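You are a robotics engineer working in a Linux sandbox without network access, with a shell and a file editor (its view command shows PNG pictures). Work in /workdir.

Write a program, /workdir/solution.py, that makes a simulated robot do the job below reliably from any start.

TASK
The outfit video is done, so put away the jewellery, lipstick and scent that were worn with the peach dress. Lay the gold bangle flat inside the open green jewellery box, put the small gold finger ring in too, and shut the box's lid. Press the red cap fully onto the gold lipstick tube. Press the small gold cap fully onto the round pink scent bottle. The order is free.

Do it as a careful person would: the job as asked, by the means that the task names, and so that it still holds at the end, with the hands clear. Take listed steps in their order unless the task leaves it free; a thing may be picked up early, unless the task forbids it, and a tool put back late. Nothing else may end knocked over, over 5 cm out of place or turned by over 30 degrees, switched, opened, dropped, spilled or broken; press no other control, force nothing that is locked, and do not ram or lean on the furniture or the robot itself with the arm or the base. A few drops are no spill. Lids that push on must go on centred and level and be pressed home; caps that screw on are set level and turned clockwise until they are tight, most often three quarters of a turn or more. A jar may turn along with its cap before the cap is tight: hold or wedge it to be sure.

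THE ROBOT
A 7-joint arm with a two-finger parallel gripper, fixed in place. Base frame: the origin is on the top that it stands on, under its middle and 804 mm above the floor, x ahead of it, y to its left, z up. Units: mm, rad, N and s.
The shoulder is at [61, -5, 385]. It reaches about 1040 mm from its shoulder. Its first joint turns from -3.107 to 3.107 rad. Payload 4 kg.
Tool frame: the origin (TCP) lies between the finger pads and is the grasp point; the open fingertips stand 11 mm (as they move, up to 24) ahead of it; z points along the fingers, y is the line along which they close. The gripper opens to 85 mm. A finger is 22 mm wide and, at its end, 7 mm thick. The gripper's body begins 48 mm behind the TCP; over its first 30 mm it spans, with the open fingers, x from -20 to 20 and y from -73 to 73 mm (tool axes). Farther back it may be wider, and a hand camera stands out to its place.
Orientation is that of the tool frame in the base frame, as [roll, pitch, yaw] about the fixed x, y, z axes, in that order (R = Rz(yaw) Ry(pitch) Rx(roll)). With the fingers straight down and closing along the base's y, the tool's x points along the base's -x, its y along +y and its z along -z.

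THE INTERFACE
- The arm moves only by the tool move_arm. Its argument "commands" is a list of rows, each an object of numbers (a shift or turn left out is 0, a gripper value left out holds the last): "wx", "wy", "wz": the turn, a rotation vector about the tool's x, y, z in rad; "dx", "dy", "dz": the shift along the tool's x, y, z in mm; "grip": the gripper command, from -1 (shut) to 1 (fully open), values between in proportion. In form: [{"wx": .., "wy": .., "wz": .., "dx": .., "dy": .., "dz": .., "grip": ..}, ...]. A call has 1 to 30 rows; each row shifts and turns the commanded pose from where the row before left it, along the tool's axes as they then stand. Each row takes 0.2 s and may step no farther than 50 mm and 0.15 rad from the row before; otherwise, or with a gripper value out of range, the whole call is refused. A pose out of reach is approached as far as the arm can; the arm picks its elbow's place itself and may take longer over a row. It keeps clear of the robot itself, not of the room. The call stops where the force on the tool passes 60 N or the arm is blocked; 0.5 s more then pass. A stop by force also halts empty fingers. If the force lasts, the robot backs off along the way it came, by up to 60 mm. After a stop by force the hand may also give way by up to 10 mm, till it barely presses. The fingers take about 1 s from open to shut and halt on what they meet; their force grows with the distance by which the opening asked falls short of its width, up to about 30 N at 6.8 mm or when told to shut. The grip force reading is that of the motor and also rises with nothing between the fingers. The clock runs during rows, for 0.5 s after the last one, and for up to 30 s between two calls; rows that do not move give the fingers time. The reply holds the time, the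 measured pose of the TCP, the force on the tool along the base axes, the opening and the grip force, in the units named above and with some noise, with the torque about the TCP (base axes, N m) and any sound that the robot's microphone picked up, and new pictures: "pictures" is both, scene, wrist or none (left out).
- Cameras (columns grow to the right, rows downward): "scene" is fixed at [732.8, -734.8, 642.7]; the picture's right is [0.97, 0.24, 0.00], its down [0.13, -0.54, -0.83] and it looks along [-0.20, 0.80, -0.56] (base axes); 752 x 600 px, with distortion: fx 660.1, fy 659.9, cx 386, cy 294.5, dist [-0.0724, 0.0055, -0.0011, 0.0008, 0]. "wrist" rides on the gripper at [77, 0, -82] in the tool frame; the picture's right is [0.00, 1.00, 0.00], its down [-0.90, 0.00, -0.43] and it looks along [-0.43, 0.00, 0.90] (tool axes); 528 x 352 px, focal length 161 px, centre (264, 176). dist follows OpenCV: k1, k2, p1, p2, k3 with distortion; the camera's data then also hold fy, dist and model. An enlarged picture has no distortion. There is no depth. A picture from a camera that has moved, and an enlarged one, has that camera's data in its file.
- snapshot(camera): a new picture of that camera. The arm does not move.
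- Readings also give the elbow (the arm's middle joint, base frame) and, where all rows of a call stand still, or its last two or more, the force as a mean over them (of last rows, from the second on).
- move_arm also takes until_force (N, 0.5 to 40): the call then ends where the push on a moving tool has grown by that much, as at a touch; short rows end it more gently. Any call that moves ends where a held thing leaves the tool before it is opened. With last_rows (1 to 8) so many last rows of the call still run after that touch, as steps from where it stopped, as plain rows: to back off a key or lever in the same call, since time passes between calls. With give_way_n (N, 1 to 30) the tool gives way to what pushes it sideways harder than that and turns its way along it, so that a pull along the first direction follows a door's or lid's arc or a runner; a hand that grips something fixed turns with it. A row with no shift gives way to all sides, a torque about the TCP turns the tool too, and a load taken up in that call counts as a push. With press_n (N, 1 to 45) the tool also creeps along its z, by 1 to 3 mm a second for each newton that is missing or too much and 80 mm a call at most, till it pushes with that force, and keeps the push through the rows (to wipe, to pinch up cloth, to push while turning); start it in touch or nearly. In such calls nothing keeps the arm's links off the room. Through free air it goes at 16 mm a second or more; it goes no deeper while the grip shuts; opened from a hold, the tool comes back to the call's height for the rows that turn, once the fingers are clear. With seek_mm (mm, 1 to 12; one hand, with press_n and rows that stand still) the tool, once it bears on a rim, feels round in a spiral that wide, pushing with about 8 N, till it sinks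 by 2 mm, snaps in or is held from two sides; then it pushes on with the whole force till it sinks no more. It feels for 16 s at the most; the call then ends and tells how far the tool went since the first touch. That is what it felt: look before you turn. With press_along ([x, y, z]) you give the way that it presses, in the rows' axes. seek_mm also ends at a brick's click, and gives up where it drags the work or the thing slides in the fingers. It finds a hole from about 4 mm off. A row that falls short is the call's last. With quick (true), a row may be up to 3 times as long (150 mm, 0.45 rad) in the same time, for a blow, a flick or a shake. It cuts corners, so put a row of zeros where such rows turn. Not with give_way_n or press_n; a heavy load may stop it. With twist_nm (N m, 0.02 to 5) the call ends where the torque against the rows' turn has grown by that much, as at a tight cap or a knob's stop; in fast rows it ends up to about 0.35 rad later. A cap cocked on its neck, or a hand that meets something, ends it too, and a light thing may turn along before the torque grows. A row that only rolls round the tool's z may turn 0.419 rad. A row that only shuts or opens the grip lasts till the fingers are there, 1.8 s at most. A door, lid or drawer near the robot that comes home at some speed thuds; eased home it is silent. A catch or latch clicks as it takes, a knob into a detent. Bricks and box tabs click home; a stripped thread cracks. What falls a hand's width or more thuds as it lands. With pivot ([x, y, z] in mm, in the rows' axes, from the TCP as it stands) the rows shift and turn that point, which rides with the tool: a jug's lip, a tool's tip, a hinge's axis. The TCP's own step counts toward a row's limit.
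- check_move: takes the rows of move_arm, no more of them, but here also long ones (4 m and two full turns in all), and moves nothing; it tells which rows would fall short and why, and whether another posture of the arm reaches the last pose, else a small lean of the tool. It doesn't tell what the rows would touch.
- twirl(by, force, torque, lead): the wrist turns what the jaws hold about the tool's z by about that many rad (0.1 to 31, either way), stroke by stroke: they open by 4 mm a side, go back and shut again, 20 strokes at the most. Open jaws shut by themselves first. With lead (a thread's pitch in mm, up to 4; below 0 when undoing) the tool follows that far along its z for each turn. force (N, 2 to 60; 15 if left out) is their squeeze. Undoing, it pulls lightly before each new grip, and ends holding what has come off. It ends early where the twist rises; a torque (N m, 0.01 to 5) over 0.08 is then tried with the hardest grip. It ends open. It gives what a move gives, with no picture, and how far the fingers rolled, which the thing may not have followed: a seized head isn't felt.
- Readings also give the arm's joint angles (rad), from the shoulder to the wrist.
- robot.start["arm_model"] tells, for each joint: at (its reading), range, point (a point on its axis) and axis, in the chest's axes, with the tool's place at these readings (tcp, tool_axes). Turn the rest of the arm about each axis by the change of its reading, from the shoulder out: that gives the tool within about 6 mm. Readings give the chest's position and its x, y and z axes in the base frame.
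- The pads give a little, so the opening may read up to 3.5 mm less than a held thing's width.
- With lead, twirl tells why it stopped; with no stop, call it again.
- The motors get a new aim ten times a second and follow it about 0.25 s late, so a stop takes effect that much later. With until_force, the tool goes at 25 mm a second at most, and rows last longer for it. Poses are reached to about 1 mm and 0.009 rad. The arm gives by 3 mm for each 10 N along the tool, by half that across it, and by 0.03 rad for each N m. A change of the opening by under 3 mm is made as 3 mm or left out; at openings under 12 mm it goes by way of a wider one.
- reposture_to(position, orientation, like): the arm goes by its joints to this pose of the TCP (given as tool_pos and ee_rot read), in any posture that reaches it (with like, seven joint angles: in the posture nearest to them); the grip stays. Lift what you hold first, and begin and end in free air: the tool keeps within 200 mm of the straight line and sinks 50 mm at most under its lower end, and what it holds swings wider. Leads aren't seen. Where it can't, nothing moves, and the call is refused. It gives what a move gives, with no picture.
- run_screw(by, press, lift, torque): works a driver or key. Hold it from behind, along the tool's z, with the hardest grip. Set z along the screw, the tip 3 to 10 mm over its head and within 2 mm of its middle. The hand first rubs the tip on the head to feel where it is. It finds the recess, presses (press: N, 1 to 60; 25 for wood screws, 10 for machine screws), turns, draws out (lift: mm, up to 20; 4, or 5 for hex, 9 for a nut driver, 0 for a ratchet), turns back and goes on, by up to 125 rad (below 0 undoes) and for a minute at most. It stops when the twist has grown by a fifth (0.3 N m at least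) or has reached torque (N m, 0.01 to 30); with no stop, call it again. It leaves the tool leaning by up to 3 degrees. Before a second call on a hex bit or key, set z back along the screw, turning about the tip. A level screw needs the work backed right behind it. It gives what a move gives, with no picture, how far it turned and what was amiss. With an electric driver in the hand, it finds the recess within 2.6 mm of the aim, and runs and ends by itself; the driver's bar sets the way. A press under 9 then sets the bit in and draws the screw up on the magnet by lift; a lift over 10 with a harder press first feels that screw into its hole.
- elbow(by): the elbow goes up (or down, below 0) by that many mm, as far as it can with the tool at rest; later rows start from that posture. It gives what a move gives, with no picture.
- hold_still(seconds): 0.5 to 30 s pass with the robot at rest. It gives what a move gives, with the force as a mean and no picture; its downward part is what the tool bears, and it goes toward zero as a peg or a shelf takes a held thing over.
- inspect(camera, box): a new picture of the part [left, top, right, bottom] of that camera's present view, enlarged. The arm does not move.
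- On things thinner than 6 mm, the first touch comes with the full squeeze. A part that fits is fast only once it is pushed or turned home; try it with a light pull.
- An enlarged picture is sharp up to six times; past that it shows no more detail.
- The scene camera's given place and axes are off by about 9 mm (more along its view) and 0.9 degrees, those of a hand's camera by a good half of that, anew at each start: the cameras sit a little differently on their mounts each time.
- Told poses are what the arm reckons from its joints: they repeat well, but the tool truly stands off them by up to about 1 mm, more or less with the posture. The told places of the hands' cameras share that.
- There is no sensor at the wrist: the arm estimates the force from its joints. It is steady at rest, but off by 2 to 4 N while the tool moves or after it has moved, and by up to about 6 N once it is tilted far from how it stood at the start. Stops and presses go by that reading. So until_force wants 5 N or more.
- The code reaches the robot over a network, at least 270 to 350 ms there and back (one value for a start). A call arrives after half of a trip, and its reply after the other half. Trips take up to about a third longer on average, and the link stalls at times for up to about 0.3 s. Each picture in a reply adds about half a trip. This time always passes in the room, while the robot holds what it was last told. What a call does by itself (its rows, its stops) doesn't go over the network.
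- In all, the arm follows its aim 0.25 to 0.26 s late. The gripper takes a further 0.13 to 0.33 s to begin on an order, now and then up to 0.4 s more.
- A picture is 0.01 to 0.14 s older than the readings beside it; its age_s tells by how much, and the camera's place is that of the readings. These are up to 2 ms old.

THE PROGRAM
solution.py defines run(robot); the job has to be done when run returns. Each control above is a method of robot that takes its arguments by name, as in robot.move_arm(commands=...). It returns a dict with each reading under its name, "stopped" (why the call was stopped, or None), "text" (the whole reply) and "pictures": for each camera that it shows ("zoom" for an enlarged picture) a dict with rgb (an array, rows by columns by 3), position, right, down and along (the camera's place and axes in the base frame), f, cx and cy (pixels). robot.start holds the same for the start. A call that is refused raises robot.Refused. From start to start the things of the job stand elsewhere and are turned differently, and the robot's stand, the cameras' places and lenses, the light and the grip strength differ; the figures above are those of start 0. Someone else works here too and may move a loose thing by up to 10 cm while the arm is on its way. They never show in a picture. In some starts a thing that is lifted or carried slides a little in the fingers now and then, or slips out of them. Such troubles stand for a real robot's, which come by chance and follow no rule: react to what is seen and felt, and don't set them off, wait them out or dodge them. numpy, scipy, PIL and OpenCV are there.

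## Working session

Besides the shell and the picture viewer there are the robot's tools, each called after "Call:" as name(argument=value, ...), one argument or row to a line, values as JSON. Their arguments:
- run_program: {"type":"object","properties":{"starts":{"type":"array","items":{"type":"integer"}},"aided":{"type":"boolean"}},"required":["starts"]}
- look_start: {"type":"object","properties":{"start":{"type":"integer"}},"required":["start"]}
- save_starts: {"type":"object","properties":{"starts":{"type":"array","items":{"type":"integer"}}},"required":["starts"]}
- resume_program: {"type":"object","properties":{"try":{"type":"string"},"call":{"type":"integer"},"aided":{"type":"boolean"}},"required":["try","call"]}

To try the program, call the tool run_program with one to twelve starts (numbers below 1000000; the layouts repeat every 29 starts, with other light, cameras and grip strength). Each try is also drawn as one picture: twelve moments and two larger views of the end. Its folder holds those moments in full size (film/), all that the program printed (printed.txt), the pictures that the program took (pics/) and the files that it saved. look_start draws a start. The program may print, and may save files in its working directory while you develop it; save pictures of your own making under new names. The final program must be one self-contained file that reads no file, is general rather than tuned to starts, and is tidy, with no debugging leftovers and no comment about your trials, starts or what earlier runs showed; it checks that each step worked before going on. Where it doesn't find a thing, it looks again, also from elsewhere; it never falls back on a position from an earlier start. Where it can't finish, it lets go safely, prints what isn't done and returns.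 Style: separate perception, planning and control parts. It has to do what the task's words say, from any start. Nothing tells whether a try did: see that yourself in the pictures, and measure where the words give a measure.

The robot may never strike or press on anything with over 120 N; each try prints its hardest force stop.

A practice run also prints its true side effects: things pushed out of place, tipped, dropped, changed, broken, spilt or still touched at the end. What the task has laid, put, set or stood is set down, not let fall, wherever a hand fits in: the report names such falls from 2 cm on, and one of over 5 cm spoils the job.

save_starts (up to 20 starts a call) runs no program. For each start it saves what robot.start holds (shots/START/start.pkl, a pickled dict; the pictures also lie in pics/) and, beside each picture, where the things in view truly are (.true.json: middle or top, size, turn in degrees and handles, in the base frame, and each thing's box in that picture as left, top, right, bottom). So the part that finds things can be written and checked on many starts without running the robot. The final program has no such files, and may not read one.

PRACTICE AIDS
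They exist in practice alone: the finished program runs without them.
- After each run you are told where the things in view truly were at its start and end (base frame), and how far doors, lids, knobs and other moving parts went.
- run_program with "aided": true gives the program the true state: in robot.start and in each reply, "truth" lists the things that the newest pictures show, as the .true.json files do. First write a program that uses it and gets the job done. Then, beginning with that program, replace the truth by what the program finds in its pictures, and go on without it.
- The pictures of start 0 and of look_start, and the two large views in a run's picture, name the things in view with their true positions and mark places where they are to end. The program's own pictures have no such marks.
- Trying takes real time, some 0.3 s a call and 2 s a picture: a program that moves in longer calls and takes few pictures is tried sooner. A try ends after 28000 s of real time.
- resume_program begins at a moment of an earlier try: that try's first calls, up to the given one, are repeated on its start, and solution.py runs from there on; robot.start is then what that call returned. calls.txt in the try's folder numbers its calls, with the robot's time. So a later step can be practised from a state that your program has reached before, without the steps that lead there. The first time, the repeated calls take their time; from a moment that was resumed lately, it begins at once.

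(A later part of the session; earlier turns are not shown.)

View /workdir/dev/m0.jpg

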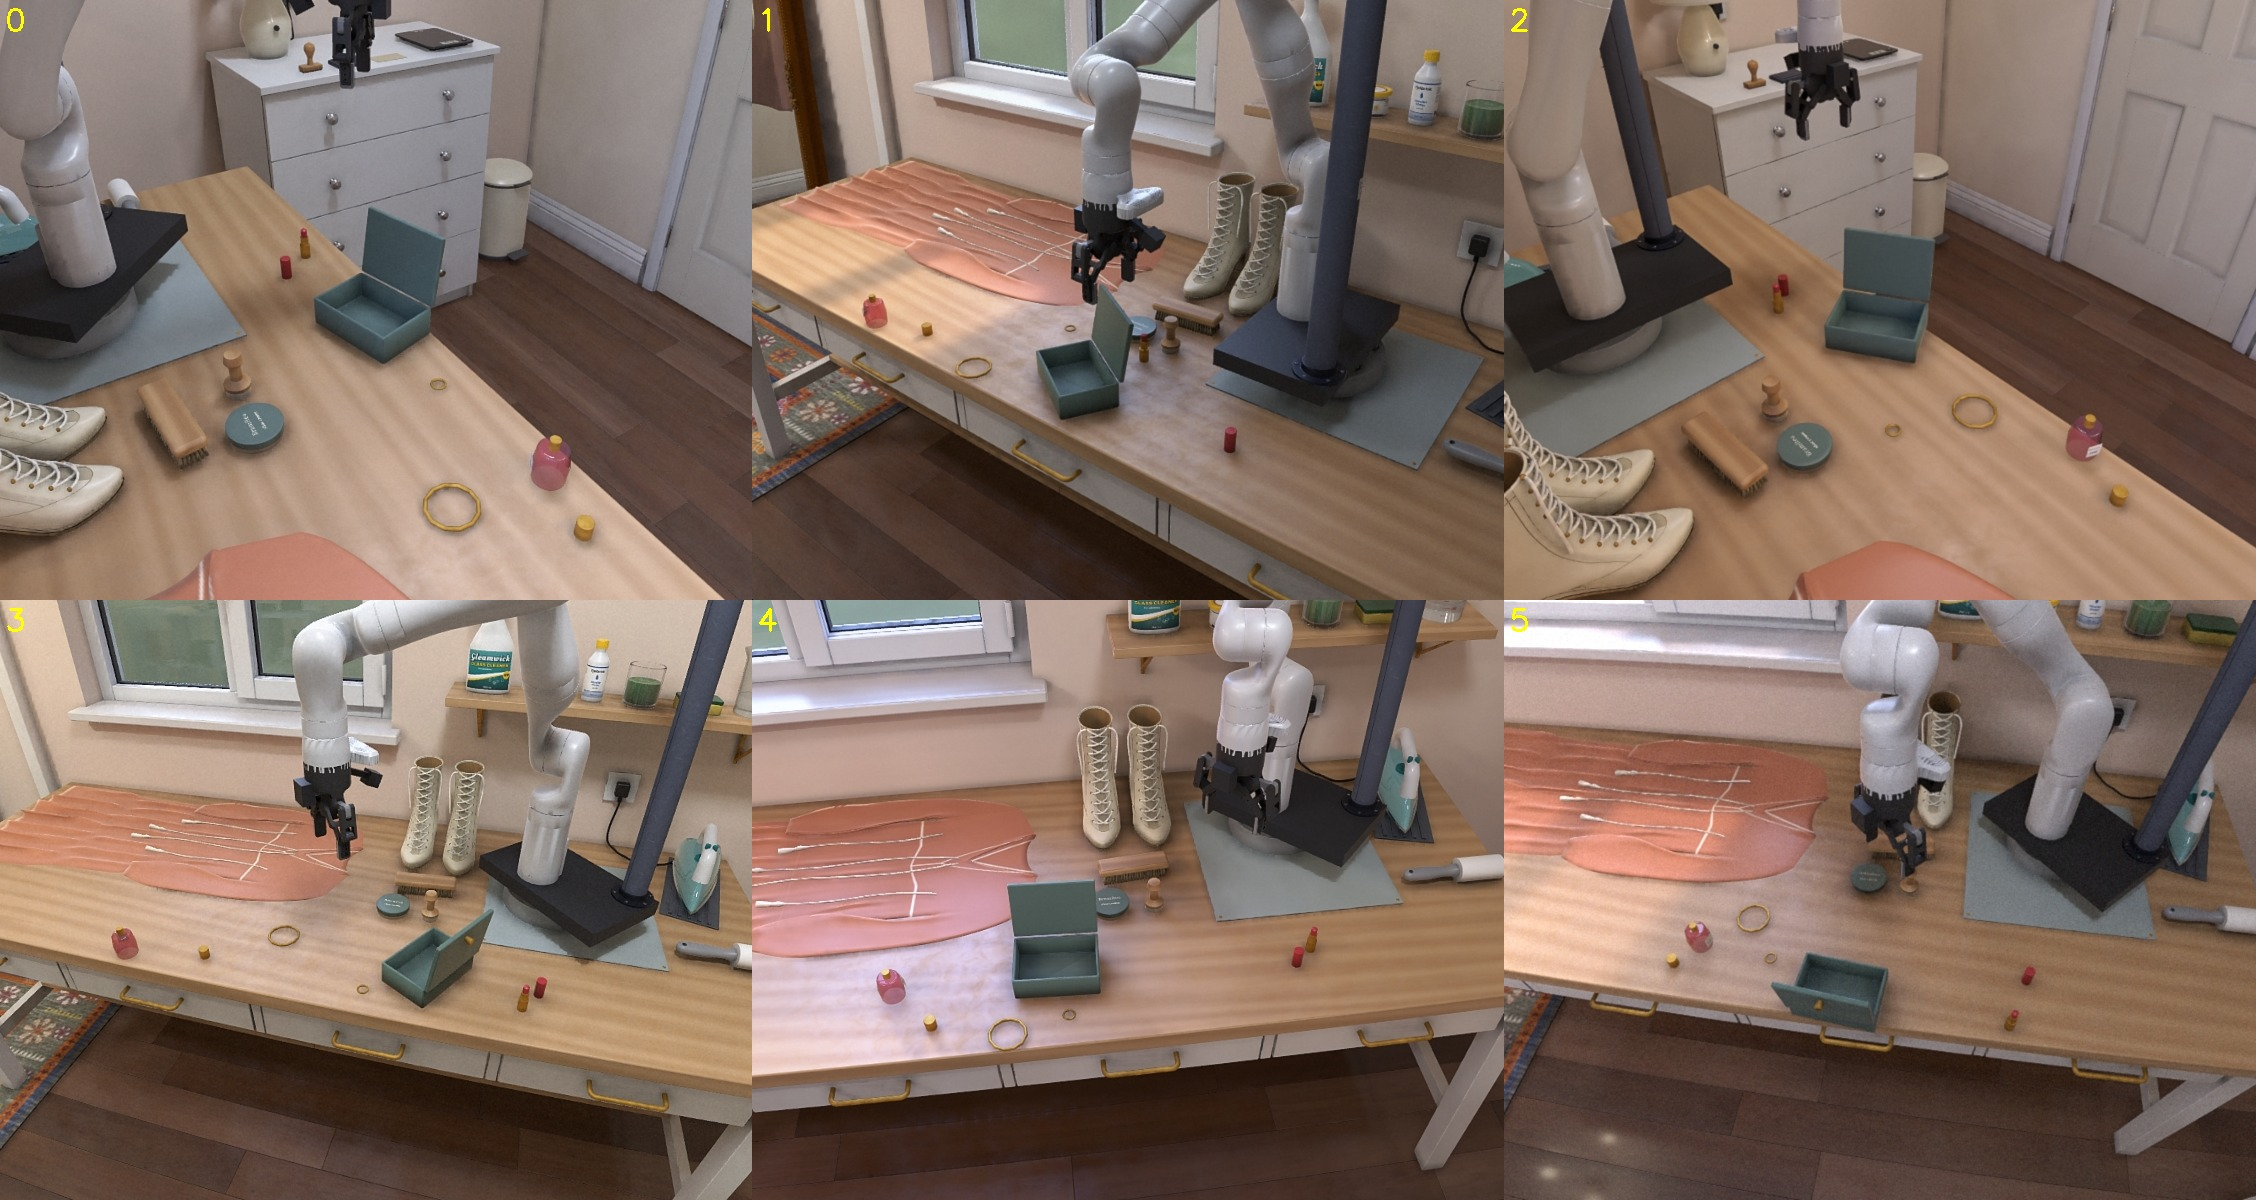

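View /workdir/dev/m1.jpg

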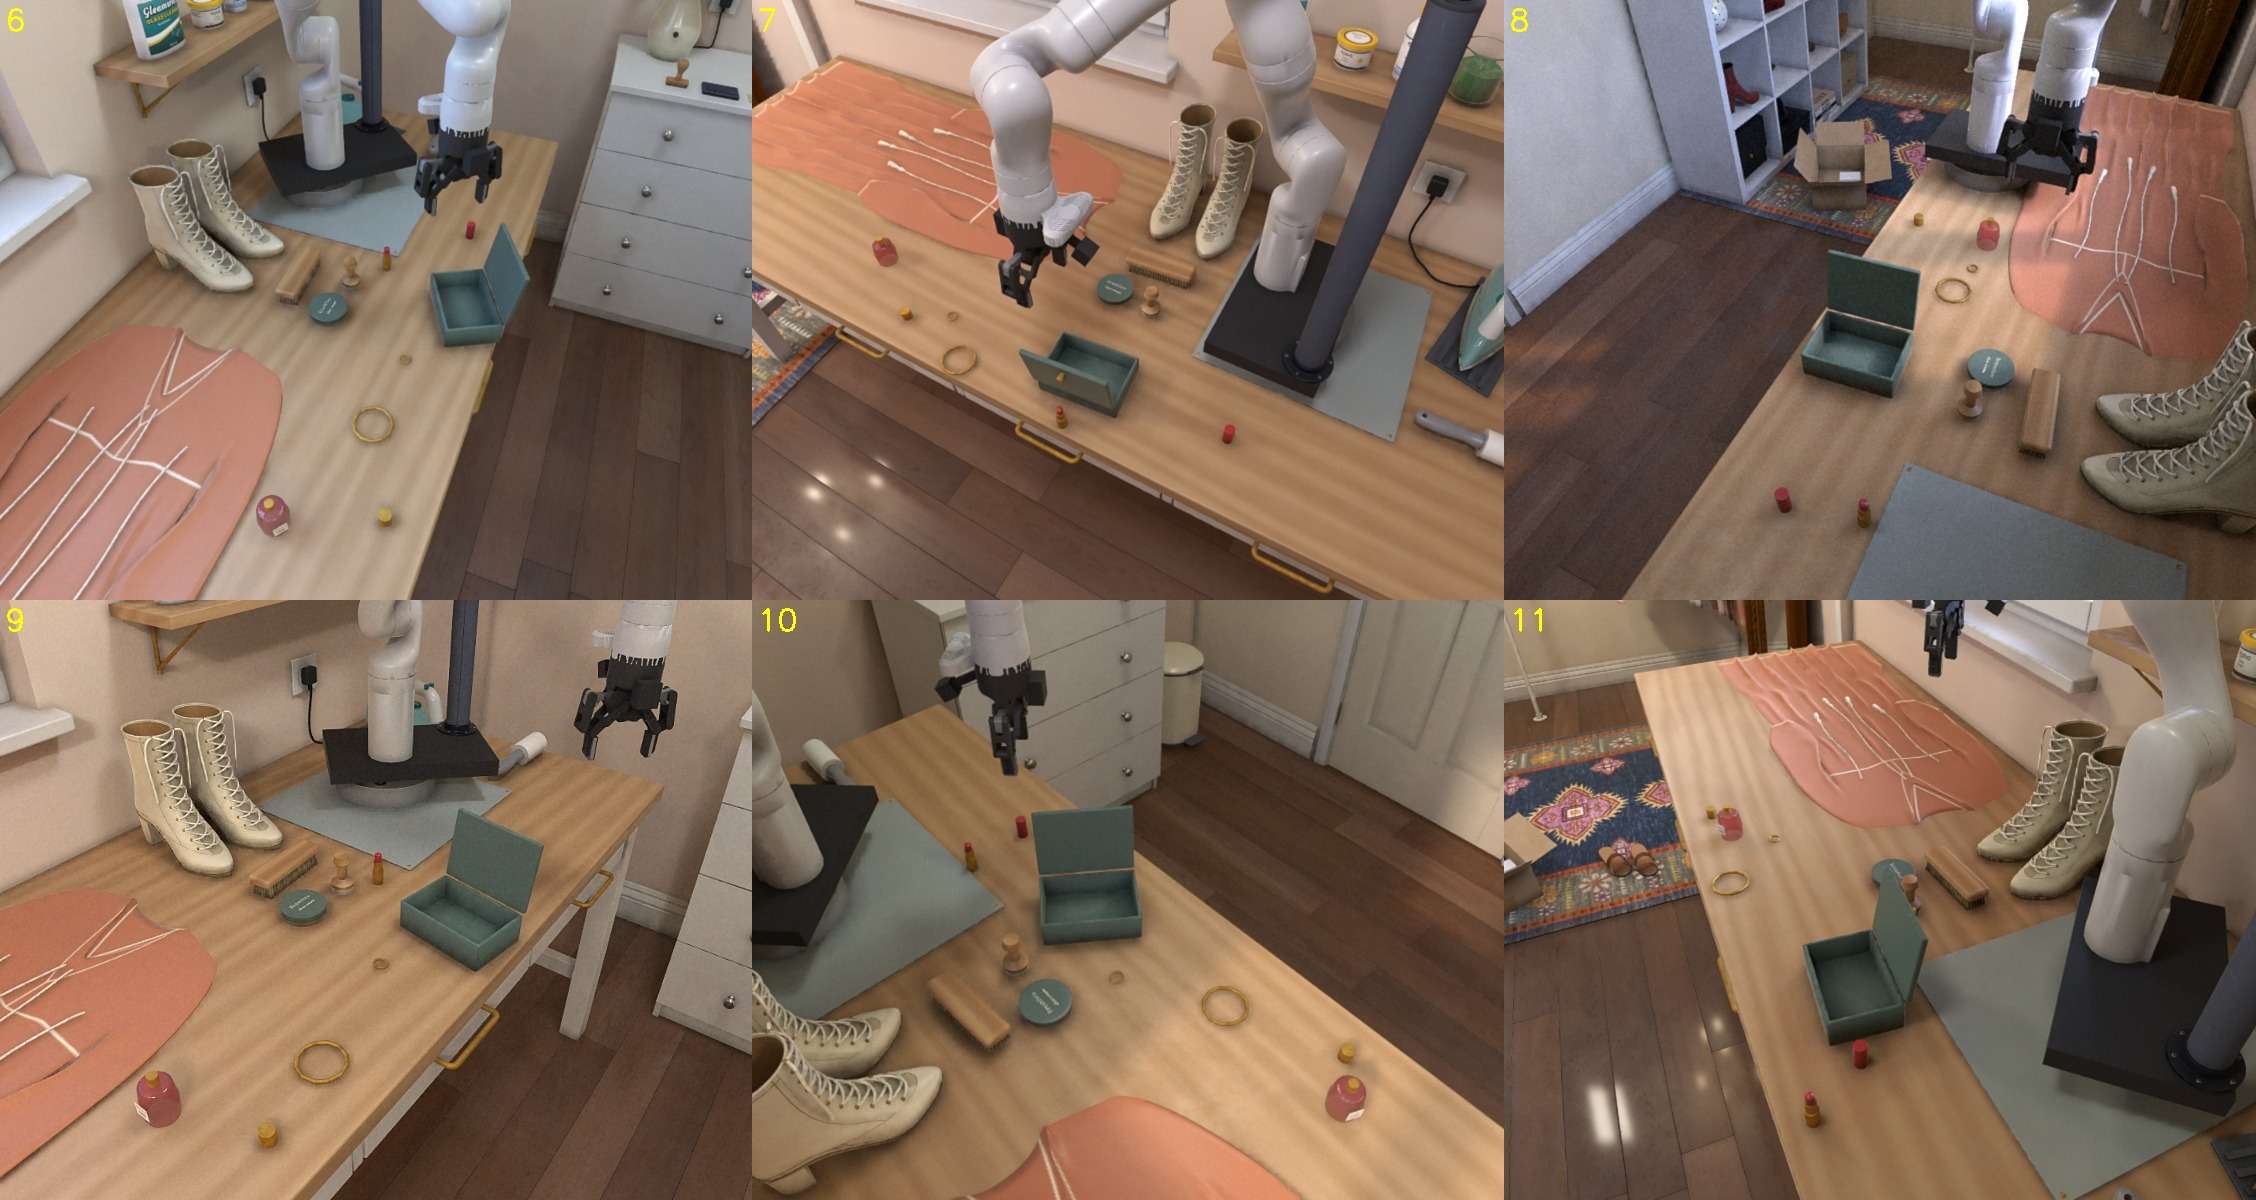

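```bash
cd /workdir; cat > dev/mont2.py <<'E'
import pickle, numpy as np, cv2, sys
def load(s): return pickle.load(open(f'shots/{s}/start.pkl','rb'))
ims=[]
for s in range(12,30):
    if s<29:
        im=load(s)['pictures']['scene']['rgb'][:,:,::-1].copy()
        im=cv2.resize(im,(451,360),interpolation=cv2.INTER_AREA)
        cv2.putText(im,str(s),(5,30),0,1,(0,255,255),2)
    else: im=np.zeros((360,451,3),np.uint8)
    ims.append(im)
ims+= [ims[-1]]*2
m=np.vstack([np.hstack(ims[i*5:i*5+5]) for i in range(4)])
cv2.imwrite(f'dev/m2.jpg',m,[1,92])
E
python3 dev/mont2.py
```

```text
(no output)
```

View /workdir/dev/m2.jpg

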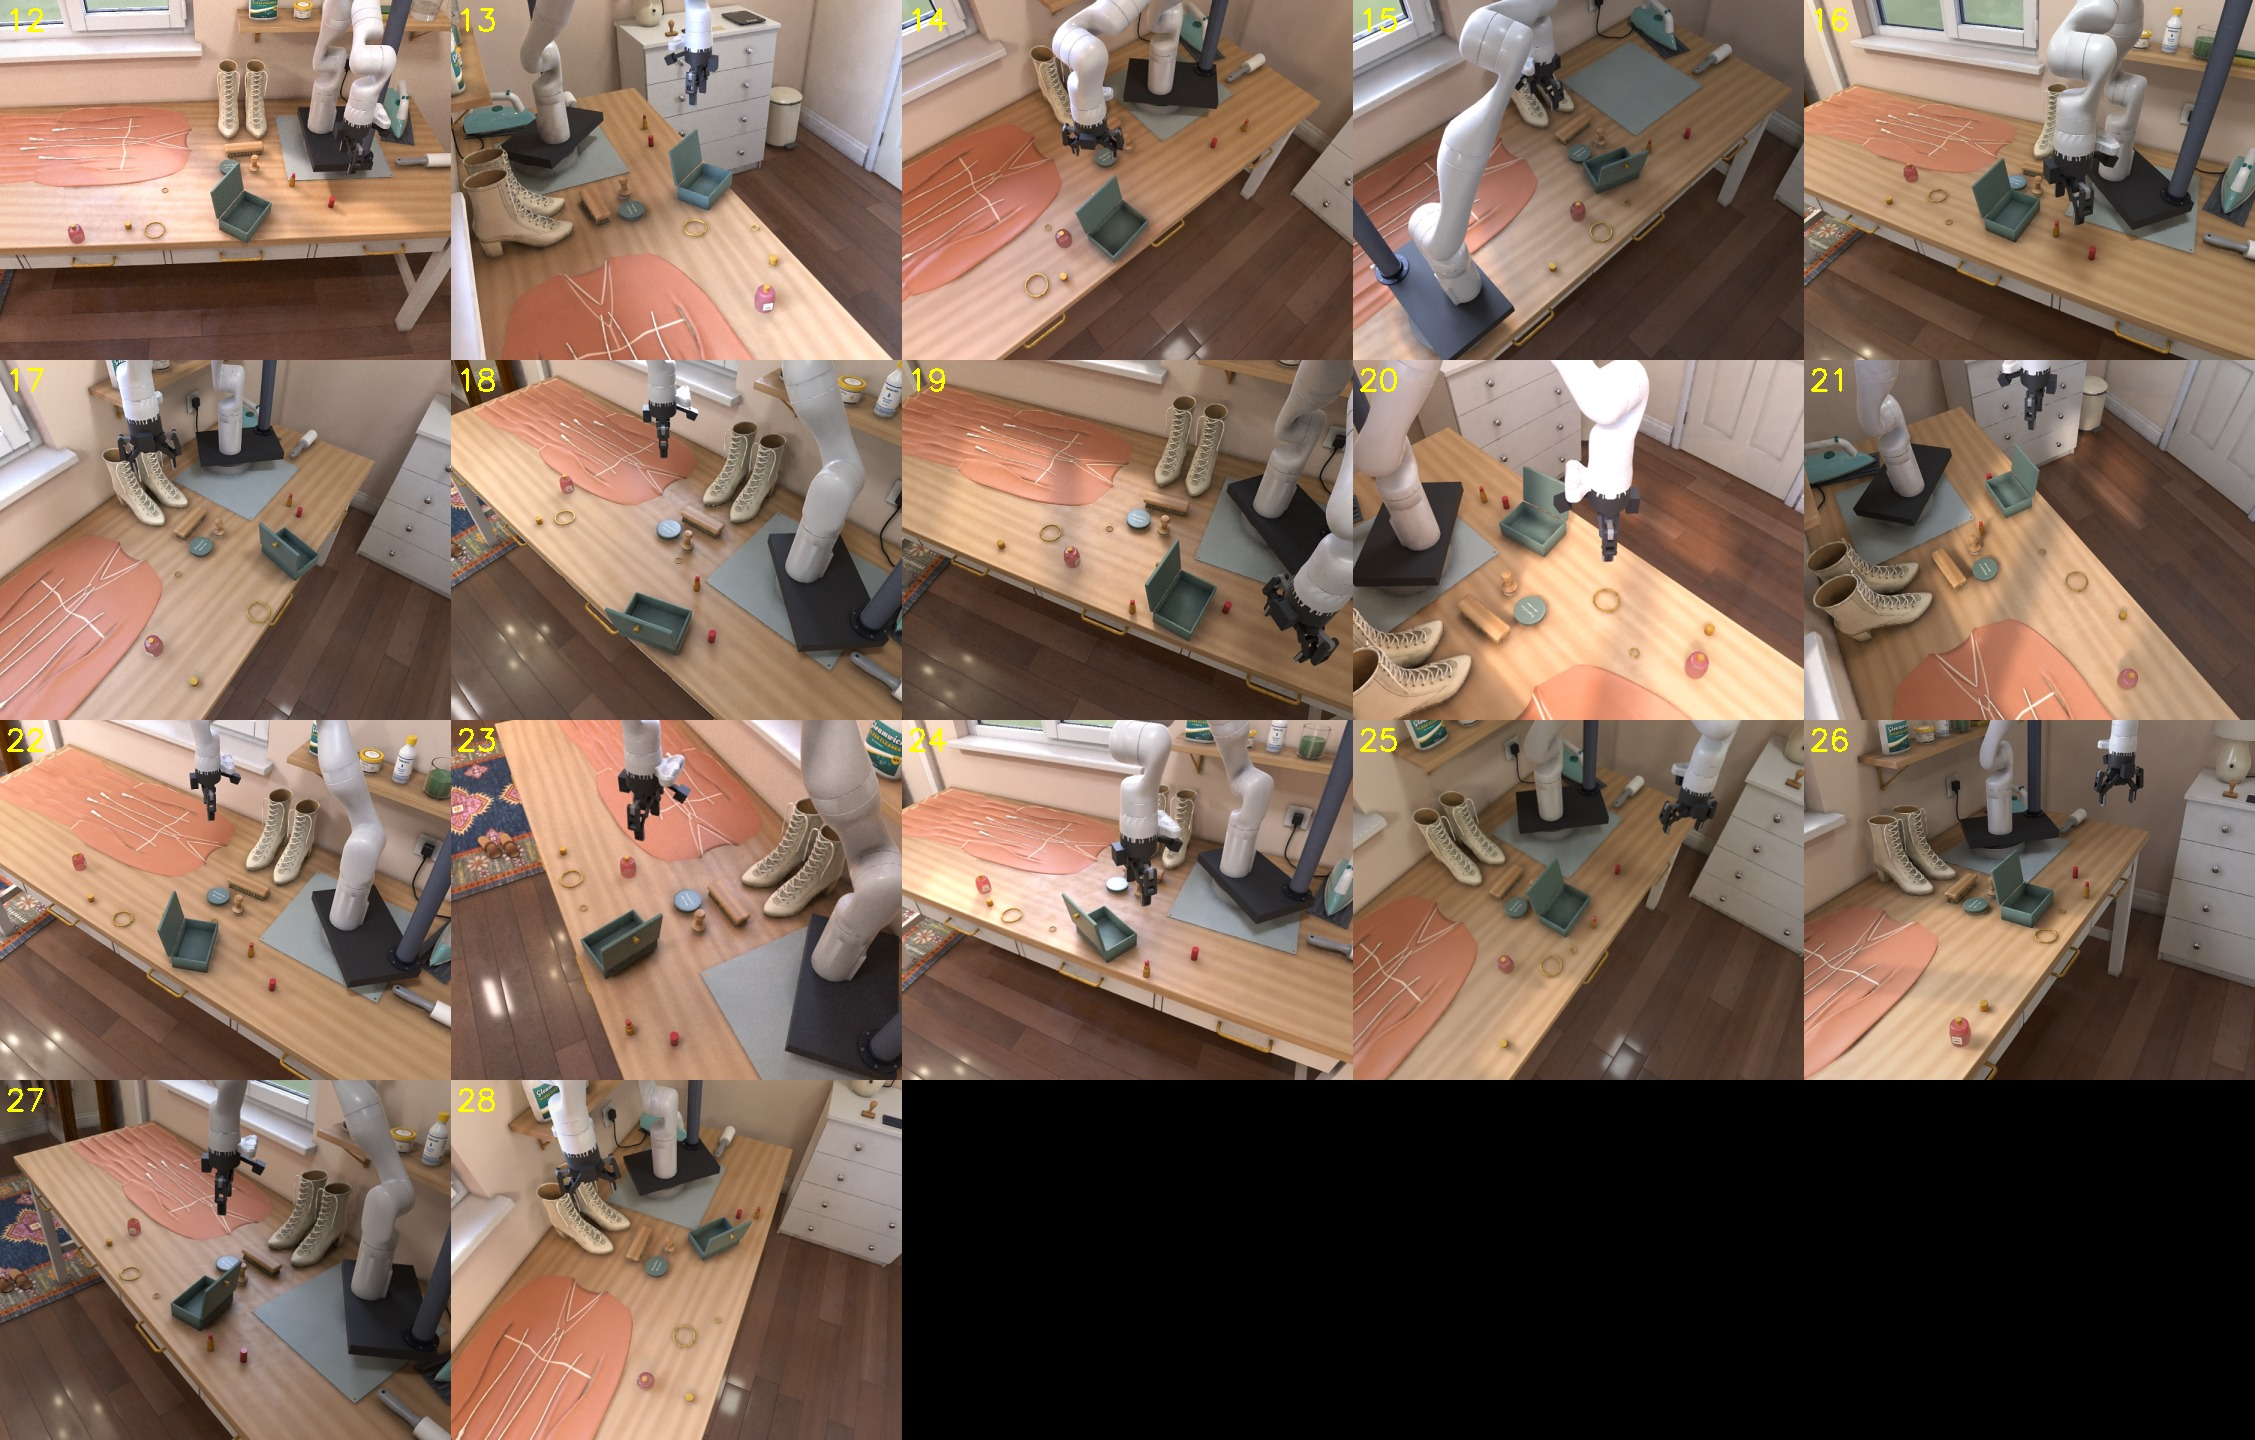

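```bash
cd /workdir; cat > dev/base.py <<'E'
import numpy as np, cv2, pickle
from scipy.spatial.transform import Rotation as Rot
def pose(r):
    return np.array(r['tool_pos'],float), Rot.from_euler('xyz',r['ee_rot']).as_matrix()
def orient(head,tilt):
    # head: direction of tool x when upright; tilt leans the fingers toward head
    c,s=np.cos(head),np.sin(head)
    h=np.array([c,s,0.]);dn=np.array([0,0,-1.])
    z=np.cos(tilt)*dn+np.sin(tilt)*h
    x=np.cos(tilt)*h-np.sin(tilt)*dn
    return np.column_stack([x,np.cross(z,x),z])
class A:
    def __init__(s,robot):
        s.r=robot; s.last=robot.start; s.p,s.R=pose(s.last); s.log=[]
    def rows(s,p,R,step=45,rstep=0.14,grip=None,p0=None,R0=None):
        p0=s.p if p0 is None else p0; R0=s.R if R0 is None else R0
        rv=Rot.from_matrix(R0.T@R).as_rotvec()
        n=max(1,int(np.ceil(max(np.linalg.norm(p-p0)/step,np.linalg.norm(rv)/rstep))))
        out=[];Rc=R0
        for i in range(n):
            d=Rc.T@(p-p0)/n; w=rv/n
            row=dict(dx=d[0],dy=d[1],dz=d[2],wx=w[0],wy=w[1],wz=w[2])
            if grip is not None: row['grip']=grip
            out.append({k:float(v) for k,v in row.items()})
            Rc=Rc@Rot.from_rotvec(w).as_matrix()
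        return out
    def go(s,p,R=None,step=45,rstep=0.14,grip=None,**kw):
        p=np.array(p,float); R=s.R if R is None else R
        rows=s.rows(p,R,step,rstep,grip)
        for i in range(0,len(rows),30):
            s.last=s.r.move_arm(commands=rows[i:i+30],**kw)
            if s.last['stopped']: break
        mp,mR=pose(s.last)
        print('go',p.round(1),'err',(mp-p).round(2),Rot.from_matrix(R.T@mR).as_rotvec().round(4),s.last['stopped'],'F',s.last['ft_force'],'w',s.last['grip_width'],'t',s.last['time'],'q',np.round(s.last['joint angles'],2))
        if s.last['stopped'] or np.linalg.norm(mp-p)>5: s.p,s.R=mp,mR; print(s.last['text'])
        else: s.p,s.R=p,R
        return s.last
    def grip(s,w):
        s.last=s.r.move_arm(commands=[dict(grip=float(np.clip(w/42.5-1,-1,1)))])
        print('grip',w,s.last['grip_width'],s.last['grasp_force'],s.last['time'])
        return s.last
def proj(c,P):
    d=np.atleast_2d(P)-c['position']
    x=d@c['right']/(d@c['along']); y=d@c['down']/(d@c['along'])
    if 'dist' in c:
        k1,k2,p1,p2,k3=c['dist']; r2=x*x+y*y; k=1+k1*r2+k2*r2*r2+k3*r2**3
        x,y=x*k+2*p1*x*y+p2*(r2+2*x*x),y*k+p1*(r2+2*y*y)+2*p2*x*y
    return np.column_stack([c['cx']+c['f']*x,c['cy']+c.get('fy',c['f'])*y])
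def zoom(robot,name,cam,P,half):
    u,v=proj(cam,P)[0]
    H,W=cam['rgb'].shape[:2]
    hw=half*W/H
    u=np.clip(u,hw,W-hw); v=np.clip(v,half,H-half)
    r=robot.inspect(camera=name,box=[int(u-hw),int(v-half),int(u+hw),int(v+half)])
    return r
E
cat dev/base.py > solution.py; cat >> solution.py <<'E'
def run(robot):
    a=A(robot)
    T={t['name']:t for t in robot.start['truth'] if 'centre' in t}
    print(robot.start['truth'])
    sc=robot.start['pictures']['scene']
    def show(r):
        print(r['text']); 
        for k,p in r['pictures'].items(): print(k,{a:(b.shape if a=='rgb' else b) for a,b in p.items()})
    show(zoom(robot,'scene',sc,a.p+[0,0,-20],80))
    show(robot.check_move(commands=a.rows(np.array([1200,0,100.]),a.R,step=400)))
    first=True
    for n in ['red lipstick cap','red lipstick','ring','bangle','rose scent bottle']:
        c=np.array(T[n]['centre'])
        az=np.arctan2(c[1]+5,c[0]-61)
        R=orient(az,np.radians(43))
        if first:
            r=robot.reposture_to(position=[float(c[0]),float(c[1]),260.],orientation=[float(v) for v in Rot.from_matrix(R).as_euler('xyz')])
            show(r); a.p,a.R=pose(r); first=False
        a.go([a.p[0],a.p[1],230])
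        a.go([c[0],c[1],230],R)
        r=a.go([c[0],c[1],c[2]+75],R,pictures='both')
        z=zoom(robot,'wrist',r['pictures']['wrist'],c,45)
        if n=='ring': show(z); print(z.keys()); print(r['truth'])
    zoom(robot,'scene',sc,a.p+[-80,0,80],120)
    a.go([a.p[0],a.p[1],230])
E
```

```text
(no output)
```

Call:
run_program(
  starts=[0],
  aided=true,
)

```text
start 0: the program crashed; ended at 1 s after 3 calls; force stops 0; side effects: none; picture: runs/003_start0/film.png
truly, at the start (base frame, mm): bangle middle [687.0, -231.0, -1.0], turned -5.0 degrees; jewellery box top [503.0, 96.0, 2.0], turned 60.0 degrees; ring middle [634.0, -17.0, -2.0], turned 100.0 degrees; jewellery box middle [503.0, 96.0, 21.0], turned 60.0 degrees; jewellery box lid middle [539.0, 156.0, 105.0], turned to 100.0 degrees (shut 0.0, open 100.0); red lipstick middle [321.0, 288.0, 28.0], turned -140.0 degrees; rose scent bottle middle [798.0, -158.0, 31.0], turned 97.0 degrees; red lipstick cap middle [311.0, 212.0, 16.0], turned 135.0 degrees
truly, at the end (base frame, mm): bangle middle [687.0, -231.0, -1.0], turned -5.0 degrees; jewellery box top [503.0, 96.0, 2.0], turned 60.0 degrees; ring middle [634.0, -17.0, -2.0], turned 100.0 degrees; jewellery box middle [503.0, 96.0, 21.0], turned 60.0 degrees; jewellery box lid middle [539.0, 156.0, 105.0], turned to 100.0 degrees (shut 0.0, open 100.0); red lipstick middle [321.0, 288.0, 28.0], turned -140.0 degrees; rose scent bottle middle [798.0, -158.0, 31.0], turned 97.0 degrees; red lipstick cap middle [311.0, 212.0, 16.0], turned 135.0 degrees
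truly, parts that move: jewellery box lid turns from 0 (shut) to 100 (open) degrees: 100 at the start, 100 to 100 on the way, 100 at the end
[{'name': 'bangle', 'centre': [687.0, -231.0, -1.0], 'size': [75.0, 75.0, 8.0], 'yaw': -5.0, 'tilt': 0, 'foot_top_z': [-5.0, 3.0]}, {'name': 'jewellery box', 'top': [503.0, 96.0, 2.0], 'size': [92.0, 140.0], 'yaw': 60.0}, {'name': 'ring', 'centre': [634.0, -17.0, -2.0], 'size': [28.0, 24.0, 5.0], 'yaw': 100.0, 'tilt': 0, 'foot_top_z': [-5.0, 1.0]}, {'name': 'jewellery box', 'centre': [503.0, 96.0, 21.0], 'size': [110.0, 160.0, 50.0], 'yaw': 60.0, 'tilt': 0, 'foot_top_z': [-4.0, 46.0]}, {'name': 'jewellery box lid', 'centre': [539.0, 156.0, 105.0], 'moves': 'turns', 'axis': [-0.86, 0.51, 0.0], 'pivot': [531.0, 144.0, 47.0], 'now': 100.0, 'shut_open': [0.0, 100.0]}, {'name': 'red lipstick', 'centre': [321.0, 288.0, 28.0], 'size': [19.0, 19.0, 63.0], 'yaw': -140.0, 'tilt': 0, 'foot_top_z': [-4.0, 59.0]}, {'name': 'rose scent bottle', 'centre': [798.0, -158.0, 31.0], 'size': [48.0, 48.0, 69.0], 'yaw': 97.0, 'tilt': 0, 'foot_top_z': [-4.0, 65.0]}, {'name': 'red lipstick cap', 'centre': [311.0, 212.0, 16.0], 'size': [19.0, 19.0, 40.0], 'yaw': 135.0, 'tilt': 0, 'foot_top_z': [-4.0, 36.0]}]
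3.64 times; it has an f, cx and cy of its own
zoom {'position': array([ 732.8, -734.8,  642.7]), 'right': array([0.9713, 0.238 , 0.    ]), 'down': array([ 0.1333, -0.5437, -0.8286]), 'along': array([-0.1972,  0.8048, -0.5598]), 'f': 2403.6, 'cx': 487.9, 'cy': 1082.8, 'age_s': 0.097, 'rgb': (599, 752, 3)}
would fall short: row 2, 3 (row 2: joint 4 at its end (1 is at the shoulder); short by 209.0 mm and 0.0 rad; no clear posture reaches the last pose from here)
Traceback (most recent call last):
  File "solution.py", line 72, in run
    r=robot.reposture_to(position=[float(c[0]),float(c[1]),260.],orientation=[float(v) for v in Rot.from_matrix(R).as_euler('xyz')])
Refused: it found no way there; nothing moved
```

```bash
cd /workdir; cat dev/base.py > solution.py; cat >> solution.py <<'E'
def run(robot):
    a=A(robot)
    T={t['name']:t for t in robot.start['truth'] if 'centre' in t}
    T['cap']=dict(centre=[842,-233,7])
    sc=robot.start['pictures']['scene']
    def show(r):
        print(r['text']); 
        for k,p in r['pictures'].items(): print(k,{a:(b.shape if a=='rgb' else b) for a,b in p.items()})
    zoom(robot,'scene',sc,a.p+[0,0,-20],80)
    for n,tl in [('red lipstick cap',0),('red lipstick',0),('ring',20),('bangle',43),('rose scent bottle',43),('cap',43)]:
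        c=np.array(T[n]['centre'])
        az=np.arctan2(c[1]+5,c[0]-61)
        R=orient(az,np.radians(tl))
        a.go([a.p[0],a.p[1],230])
        a.go([c[0],c[1],230],R)
        r=a.go([c[0],c[1],c[2]+75],R,pictures='both')
        z=zoom(robot,'wrist',r['pictures']['wrist'],c,45)
        if n=='ring': show(z); print(z.keys())
    zoom(robot,'scene',sc,a.p+[-80,0,80],120)
    a.go([a.p[0],a.p[1],230])
E
```

```text
(no output)
```

Call:
run_program(
  starts=[0],
  aided=true,
)

```text
start 0: the program ran to its end; ended at 46 s after 27 calls; force stops 0; side effects: none; picture: runs/004_start0/film.png
truly, at the start (base frame, mm): bangle middle [687.0, -231.0, -1.0], turned -5.0 degrees; jewellery box top [503.0, 96.0, 2.0], turned 60.0 degrees; ring middle [634.0, -17.0, -2.0], turned 100.0 degrees; jewellery box middle [503.0, 96.0, 21.0], turned 60.0 degrees; jewellery box lid middle [539.0, 156.0, 105.0], turned to 100.0 degrees (shut 0.0, open 100.0); red lipstick middle [321.0, 288.0, 28.0], turned -140.0 degrees; rose scent bottle middle [798.0, -158.0, 31.0], turned 97.0 degrees; red lipstick cap middle [311.0, 212.0, 16.0], turned 135.0 degrees
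truly, at the end (base frame, mm): bangle middle [687.0, -231.0, -1.0], turned -5.0 degrees; jewellery box top [503.0, 96.0, 2.0], turned 60.0 degrees; ring middle [634.0, -17.0, -2.0], turned 100.0 degrees; jewellery box middle [503.0, 96.0, 21.0], turned 60.0 degrees; jewellery box lid middle [539.0, 156.0, 105.0], turned to 100.0 degrees (shut 0.0, open 100.0); red lipstick middle [321.0, 288.0, 28.0], turned -140.0 degrees; rose scent bottle middle [798.0, -158.0, 31.0], turned 97.0 degrees; rose scent cap middle [841.0, -233.0, 7.0], turned 135.0 degrees
truly, parts that move: jewellery box lid turns from 0 (shut) to 100 (open) degrees: 100 at the start, 100 to 100 on the way, 100 at the end; fourth bench drawer slides from 0 (shut) to 340 (open) mm: 0 at the start, 0 to 0 on the way, 0 at the end; third bench drawer slides from 0 (shut) to 340 (open) mm: -0 at the start, -0 to -0 on the way, -0 at the end
6 -0.002   0.    ] None F [0.0, -0.8, 0.0] w 85.1 t 13.6 q [ 0.9   0.7   0.09  2.06 -0.16  0.38  0.17]
go [321. 288. 230.] err [ 0.4 -0.4 -0.2] [-0.0006 -0.002   0.    ] None F [-1.1, -0.5, -0.3] w 85.1 t 16.4 q [ 0.94  0.42  0.15  1.96 -0.09  0.76  0.1 ]
go [634. -17. 230.] err [-0.5 -0.1  1. ] [-0.0014 -0.0051  0.0029] None F [-0.5, 0.6, -0.4] w 85.1 t 20.0 q [ 0.18  0.61  0.32  1.72 -0.4   0.52  0.35]
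go [634. -17.  73.] err [ 0.1 -0.7  0.5] [ 0.0009 -0.0021  0.0019] None F [-1.2, 0.7, -1.1] w 85.1 t 22.4 q [ 0.01  0.9   0.07  1.78 -0.48  0.12  0.47]
3.91 times; it has an f, cx and cy of its own
zoom {'position': array([679.2, -18.8, 175.9]), 'right': array([-2.320e-02, -9.997e-01, -7.000e-04]), 'down': array([-0.995 ,  0.023 ,  0.0975]), 'along': array([-0.0974,  0.0029, -0.9952]), 'f': 628.5, 'cx': 269.9, 'cy': 82.1, 'age_s': 0.03, 'rgb': (352, 528, 3)}
dict_keys(['stopped', 'text', '3.91 times; it has an f, cx and cy of its own', 'truth', 'pictures'])
go [634. -17. 230.] err [ 0.3 -0.7 -0.7] [ 0.0002 -0.0021  0.0038] None F [-0.7, 0.4, -0.7] w 85.1 t 25.4 q [ 0.18  0.61  0.33  1.72 -0.41  0.52  0.36]
go [ 687. -231.  230.] err [ 0.   0.  -0.5] [-0.0033  0.0035 -0.0003] None F [0.5, 1.1, -1.1] w 85.1 t 27.9 q [-0.44  0.7  -0.13  1.81 -0.5  -0.14  0.56]
go [ 687. -231.   74.] err [ 0.  -0.1  0.9] [-0.0016  0.0065 -0.0011] None F [0.1, 0.8, -1.7] w 85.1 t 29.5 q [-0.56  1.07 -0.31  1.79 -0.33 -0.49  0.53]
go [ 687. -231.  230.] err [-0.4 -1.4 -0.1] [-0.0013  0.0015 -0.0003] None F [0.8, 0.9, -0.8] w 85.1 t 32.5 q [-0.44  0.7  -0.13  1.8  -0.49 -0.13  0.55]
go [ 798. -158.  230.] err [-0.9 -2.3  0.9] [0.0027 0.0015 0.001 ] None F [0.7, 0.9, -0.9] w 85.1 t 34.7 q [-0.19  0.83  0.05  1.48 -0.52  0.09  0.51]
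go [ 798. -158.  106.] err [-0.6 -1.2  0.7] [0.0027 0.0015 0.001 ] None F [0.6, 1.4, -0.7] w 85.1 t 36.8 q [-0.31  1.07 -0.16  1.48 -0.48 -0.18  0.58]
go [ 798. -158.  230.] err [-0.2 -0.5  0.8] [0.0013 0.0005 0.0024] None F [0.7, 1.0, -0.8] w 85.1 t 38.9 q [-0.18  0.83  0.06  1.48 -0.54  0.1   0.52]
go [ 842. -233.  230.] err [-0.5 -1.   0.6] [-0.0012 -0.0005  0.0007] None F [0.4, 0.4, -0.9] w 85.1 t 40.8 q [-0.18  0.95  0.23  1.21 -0.61  0.28  0.49]
go [ 842. -233.   82.] err [ 0.5 -1.5  1.1] [-0.0022  0.0035  0.0007] None F [0.8, 0.8, 0.2] w 85.1 t 42.4 q [-0.3   1.2  -0.02  1.2  -0.58 -0.01  0.6 ]
go [ 842. -233.  230.] err [-0.7 -1.   0.8] [-0.0011  0.0005  0.0007] None F [0.0, 0.6, -0.8] w 85.1 t 45.9 q [-0.19  0.95  0.21  1.21 -0.57  0.27  0.46]
```

```bash
cd /workdir; ls runs/004_start0 runs/004_start0/pics; cat runs/004_start0/calls.txt | head -8 | cut -c1-300; head -12 runs/004_start0/printed.txt
cat > dev/tile.py <<'E'
import sys,cv2,numpy as np
def tile(files,out,cols=3,w=None):
    ims=[cv2.imread(f) if isinstance(f,str) else f for f in files]
    w=w or max(i.shape[1] for i in ims)
    ims=[cv2.resize(i,(w,int(i.shape[0]*w/i.shape[1])),interpolation=cv2.INTER_AREA if w<i.shape[1] else cv2.INTER_CUBIC) for i in ims]
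    for i,f in zip(ims,files):
        if isinstance(f,str): cv2.putText(i,f.split('/')[-1][:-4],(3,14),0,.5,(0,255,255),1)
    rows=[]
    for k in range(0,len(ims),cols):
        r=ims[k:k+cols]; h=max(i.shape[0] for i in r)
        r=[np.pad(i,((0,h-i.shape[0]),(0,0),(0,0))) for i in r]
        r+= [np.zeros_like(r[0])]*(cols-len(r))
        rows.append(np.hstack(r))
    cv2.imwrite(out,np.vstack(rows),[1,93])
if __name__=='__main__':
    tile(sys.argv[4:],sys.argv[1],int(sys.argv[2]),int(sys.argv[3]) or None)
E
```

```text
runs/004_start0:
calls.txt
film
film.png
pics
printed.txt
solution.py

runs/004_start0/pics:
000_scene.json
000_scene.png
000_wrist.json
000_wrist.png
001_zoom.json
001_zoom.png
005_scene.json
005_scene.png
005_wrist.json
005_wrist.png
006_zoom.json
006_zoom.png
009_scene.json
009_scene.png
009_wrist.json
009_wrist.png
010_zoom.json
010_zoom.png
014_scene.json
014_scene.png
014_wrist.json
014_wrist.png
015_zoom.json
015_zoom.png
019_scene.json
019_scene.png
019_wrist.json
019_wrist.png
020_zoom.json
020_zoom.png
024_scene.json
024_scene.png
024_wrist.json
024_wrist.png
025_zoom.json
025_zoom.png
028_scene.json
028_scene.png
028_wrist.json
028_wrist.png
029_zoom.json
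029_zoom.png
030_zoom.json
030_zoom.png
1 0.1 s inspect
2 1.9 s move_arm
3 6.3 s move_arm
4 7.8 s move_arm
5 8.4 s inspect
6 10.1 s move_arm
7 11.4 s move_arm
8 13.6 s move_arm
go [444.7 248.8 230. ] err [ 0.  -0.1 -0.1] [ 0.0012  0.002  -0.    ] None F [0.3, -1.2, 0.5] w 85.1 t 1.9 q [ 0.3   0.59 -0.42  1.72  0.29  0.89  2.31]
go [311. 212. 230.] err [ 0.4 -0.6 -0.3] [0.0006 0.004  0.0079] None F [-0.1, 0.1, -1.4] w 85.1 t 6.3 q [ 0.84  0.32  0.18  2.15 -0.09  0.68  0.11]
go [311. 212.  91.] err [-0.2 -0.5 -1. ] [-0.0016 -0.002   0.0049] None F [-1.0, -1.5, -0.1] w 85.1 t 7.8 q [ 0.75  0.69  0.07  2.26 -0.22  0.2   0.23]
go [311. 212. 230.] err [-0.4 -0.6  0.2] [0.0006 0.005  0.0029] None F [-0.4, 0.4, -0.8] w 85.1 t 10.1 q [ 0.86  0.31  0.2   2.16 -0.1   0.67  0.12]
go [321. 288. 230.] err [ 0.1  0.3 -0.4] [-0.0016  0.004  -0.001 ] None F [-0.1, -0.6, -1.0] w 85.1 t 11.4 q [ 0.96  0.42  0.17  1.97 -0.1   0.75  0.12]
go [321. 288. 103.] err [0.  0.4 0.2] [-0.0006 -0.002   0.    ] None F [0.0, -0.8, 0.0] w 85.1 t 13.6 q [ 0.9   0.7   0.09  2.06 -0.16  0.38  0.17]
go [321. 288. 230.] err [ 0.4 -0.4 -0.2] [-0.0006 -0.002   0.    ] None F [-1.1, -0.5, -0.3] w 85.1 t 16.4 q [ 0.94  0.42  0.15  1.96 -0.09  0.76  0.1 ]
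go [634. -17. 230.] err [-0.5 -0.1  1. ] [-0.0014 -0.0051  0.0029] None F [-0.5, 0.6, -0.4] w 85.1 t 20.0 q [ 0.18  0.61  0.32  1.72 -0.4   0.52  0.35]
go [634. -17.  73.] err [ 0.1 -0.7  0.5] [ 0.0009 -0.0021  0.0019] None F [-1.2, 0.7, -1.1] w 85.1 t 22.4 q [ 0.01  0.9   0.07  1.78 -0.48  0.12  0.47]
3.91 times; it has an f, cx and cy of its own
zoom {'position': array([679.2, -18.8, 175.9]), 'right': array([-2.320e-02, -9.997e-01, -7.000e-04]), 'down': array([-0.995 ,  0.023 ,  0.0975]), 'along': array([-0.0974,  0.0029, -0.9952]), 'f': 628.5, 'cx': 269.9, 'cy': 82.1, 'age_s': 0.03, 'rgb': (352, 528, 3)}
dict_keys(['stopped', 'text', '3.91 times; it has an f, cx and cy of its own', 'truth', 'pictures'])
```

```bash
cd /workdir; P=runs/004_start0/pics; python3 dev/tile.py dev/t.jpg 3 528 $P/005_wrist.png $P/009_wrist.png $P/014_wrist.png $P/006_zoom.png $P/010_zoom.png $P/015_zoom.png $P/019_wrist.png $P/024_wrist.png $P/028_wrist.png $P/020_zoom.png $P/025_zoom.png $P/029_zoom.png;  python3 dev/tile.py dev/t2.jpg 3 600 $P/001_zoom.png $P/030_zoom.png $P/014_scene.png
```

```text
(no output)
```

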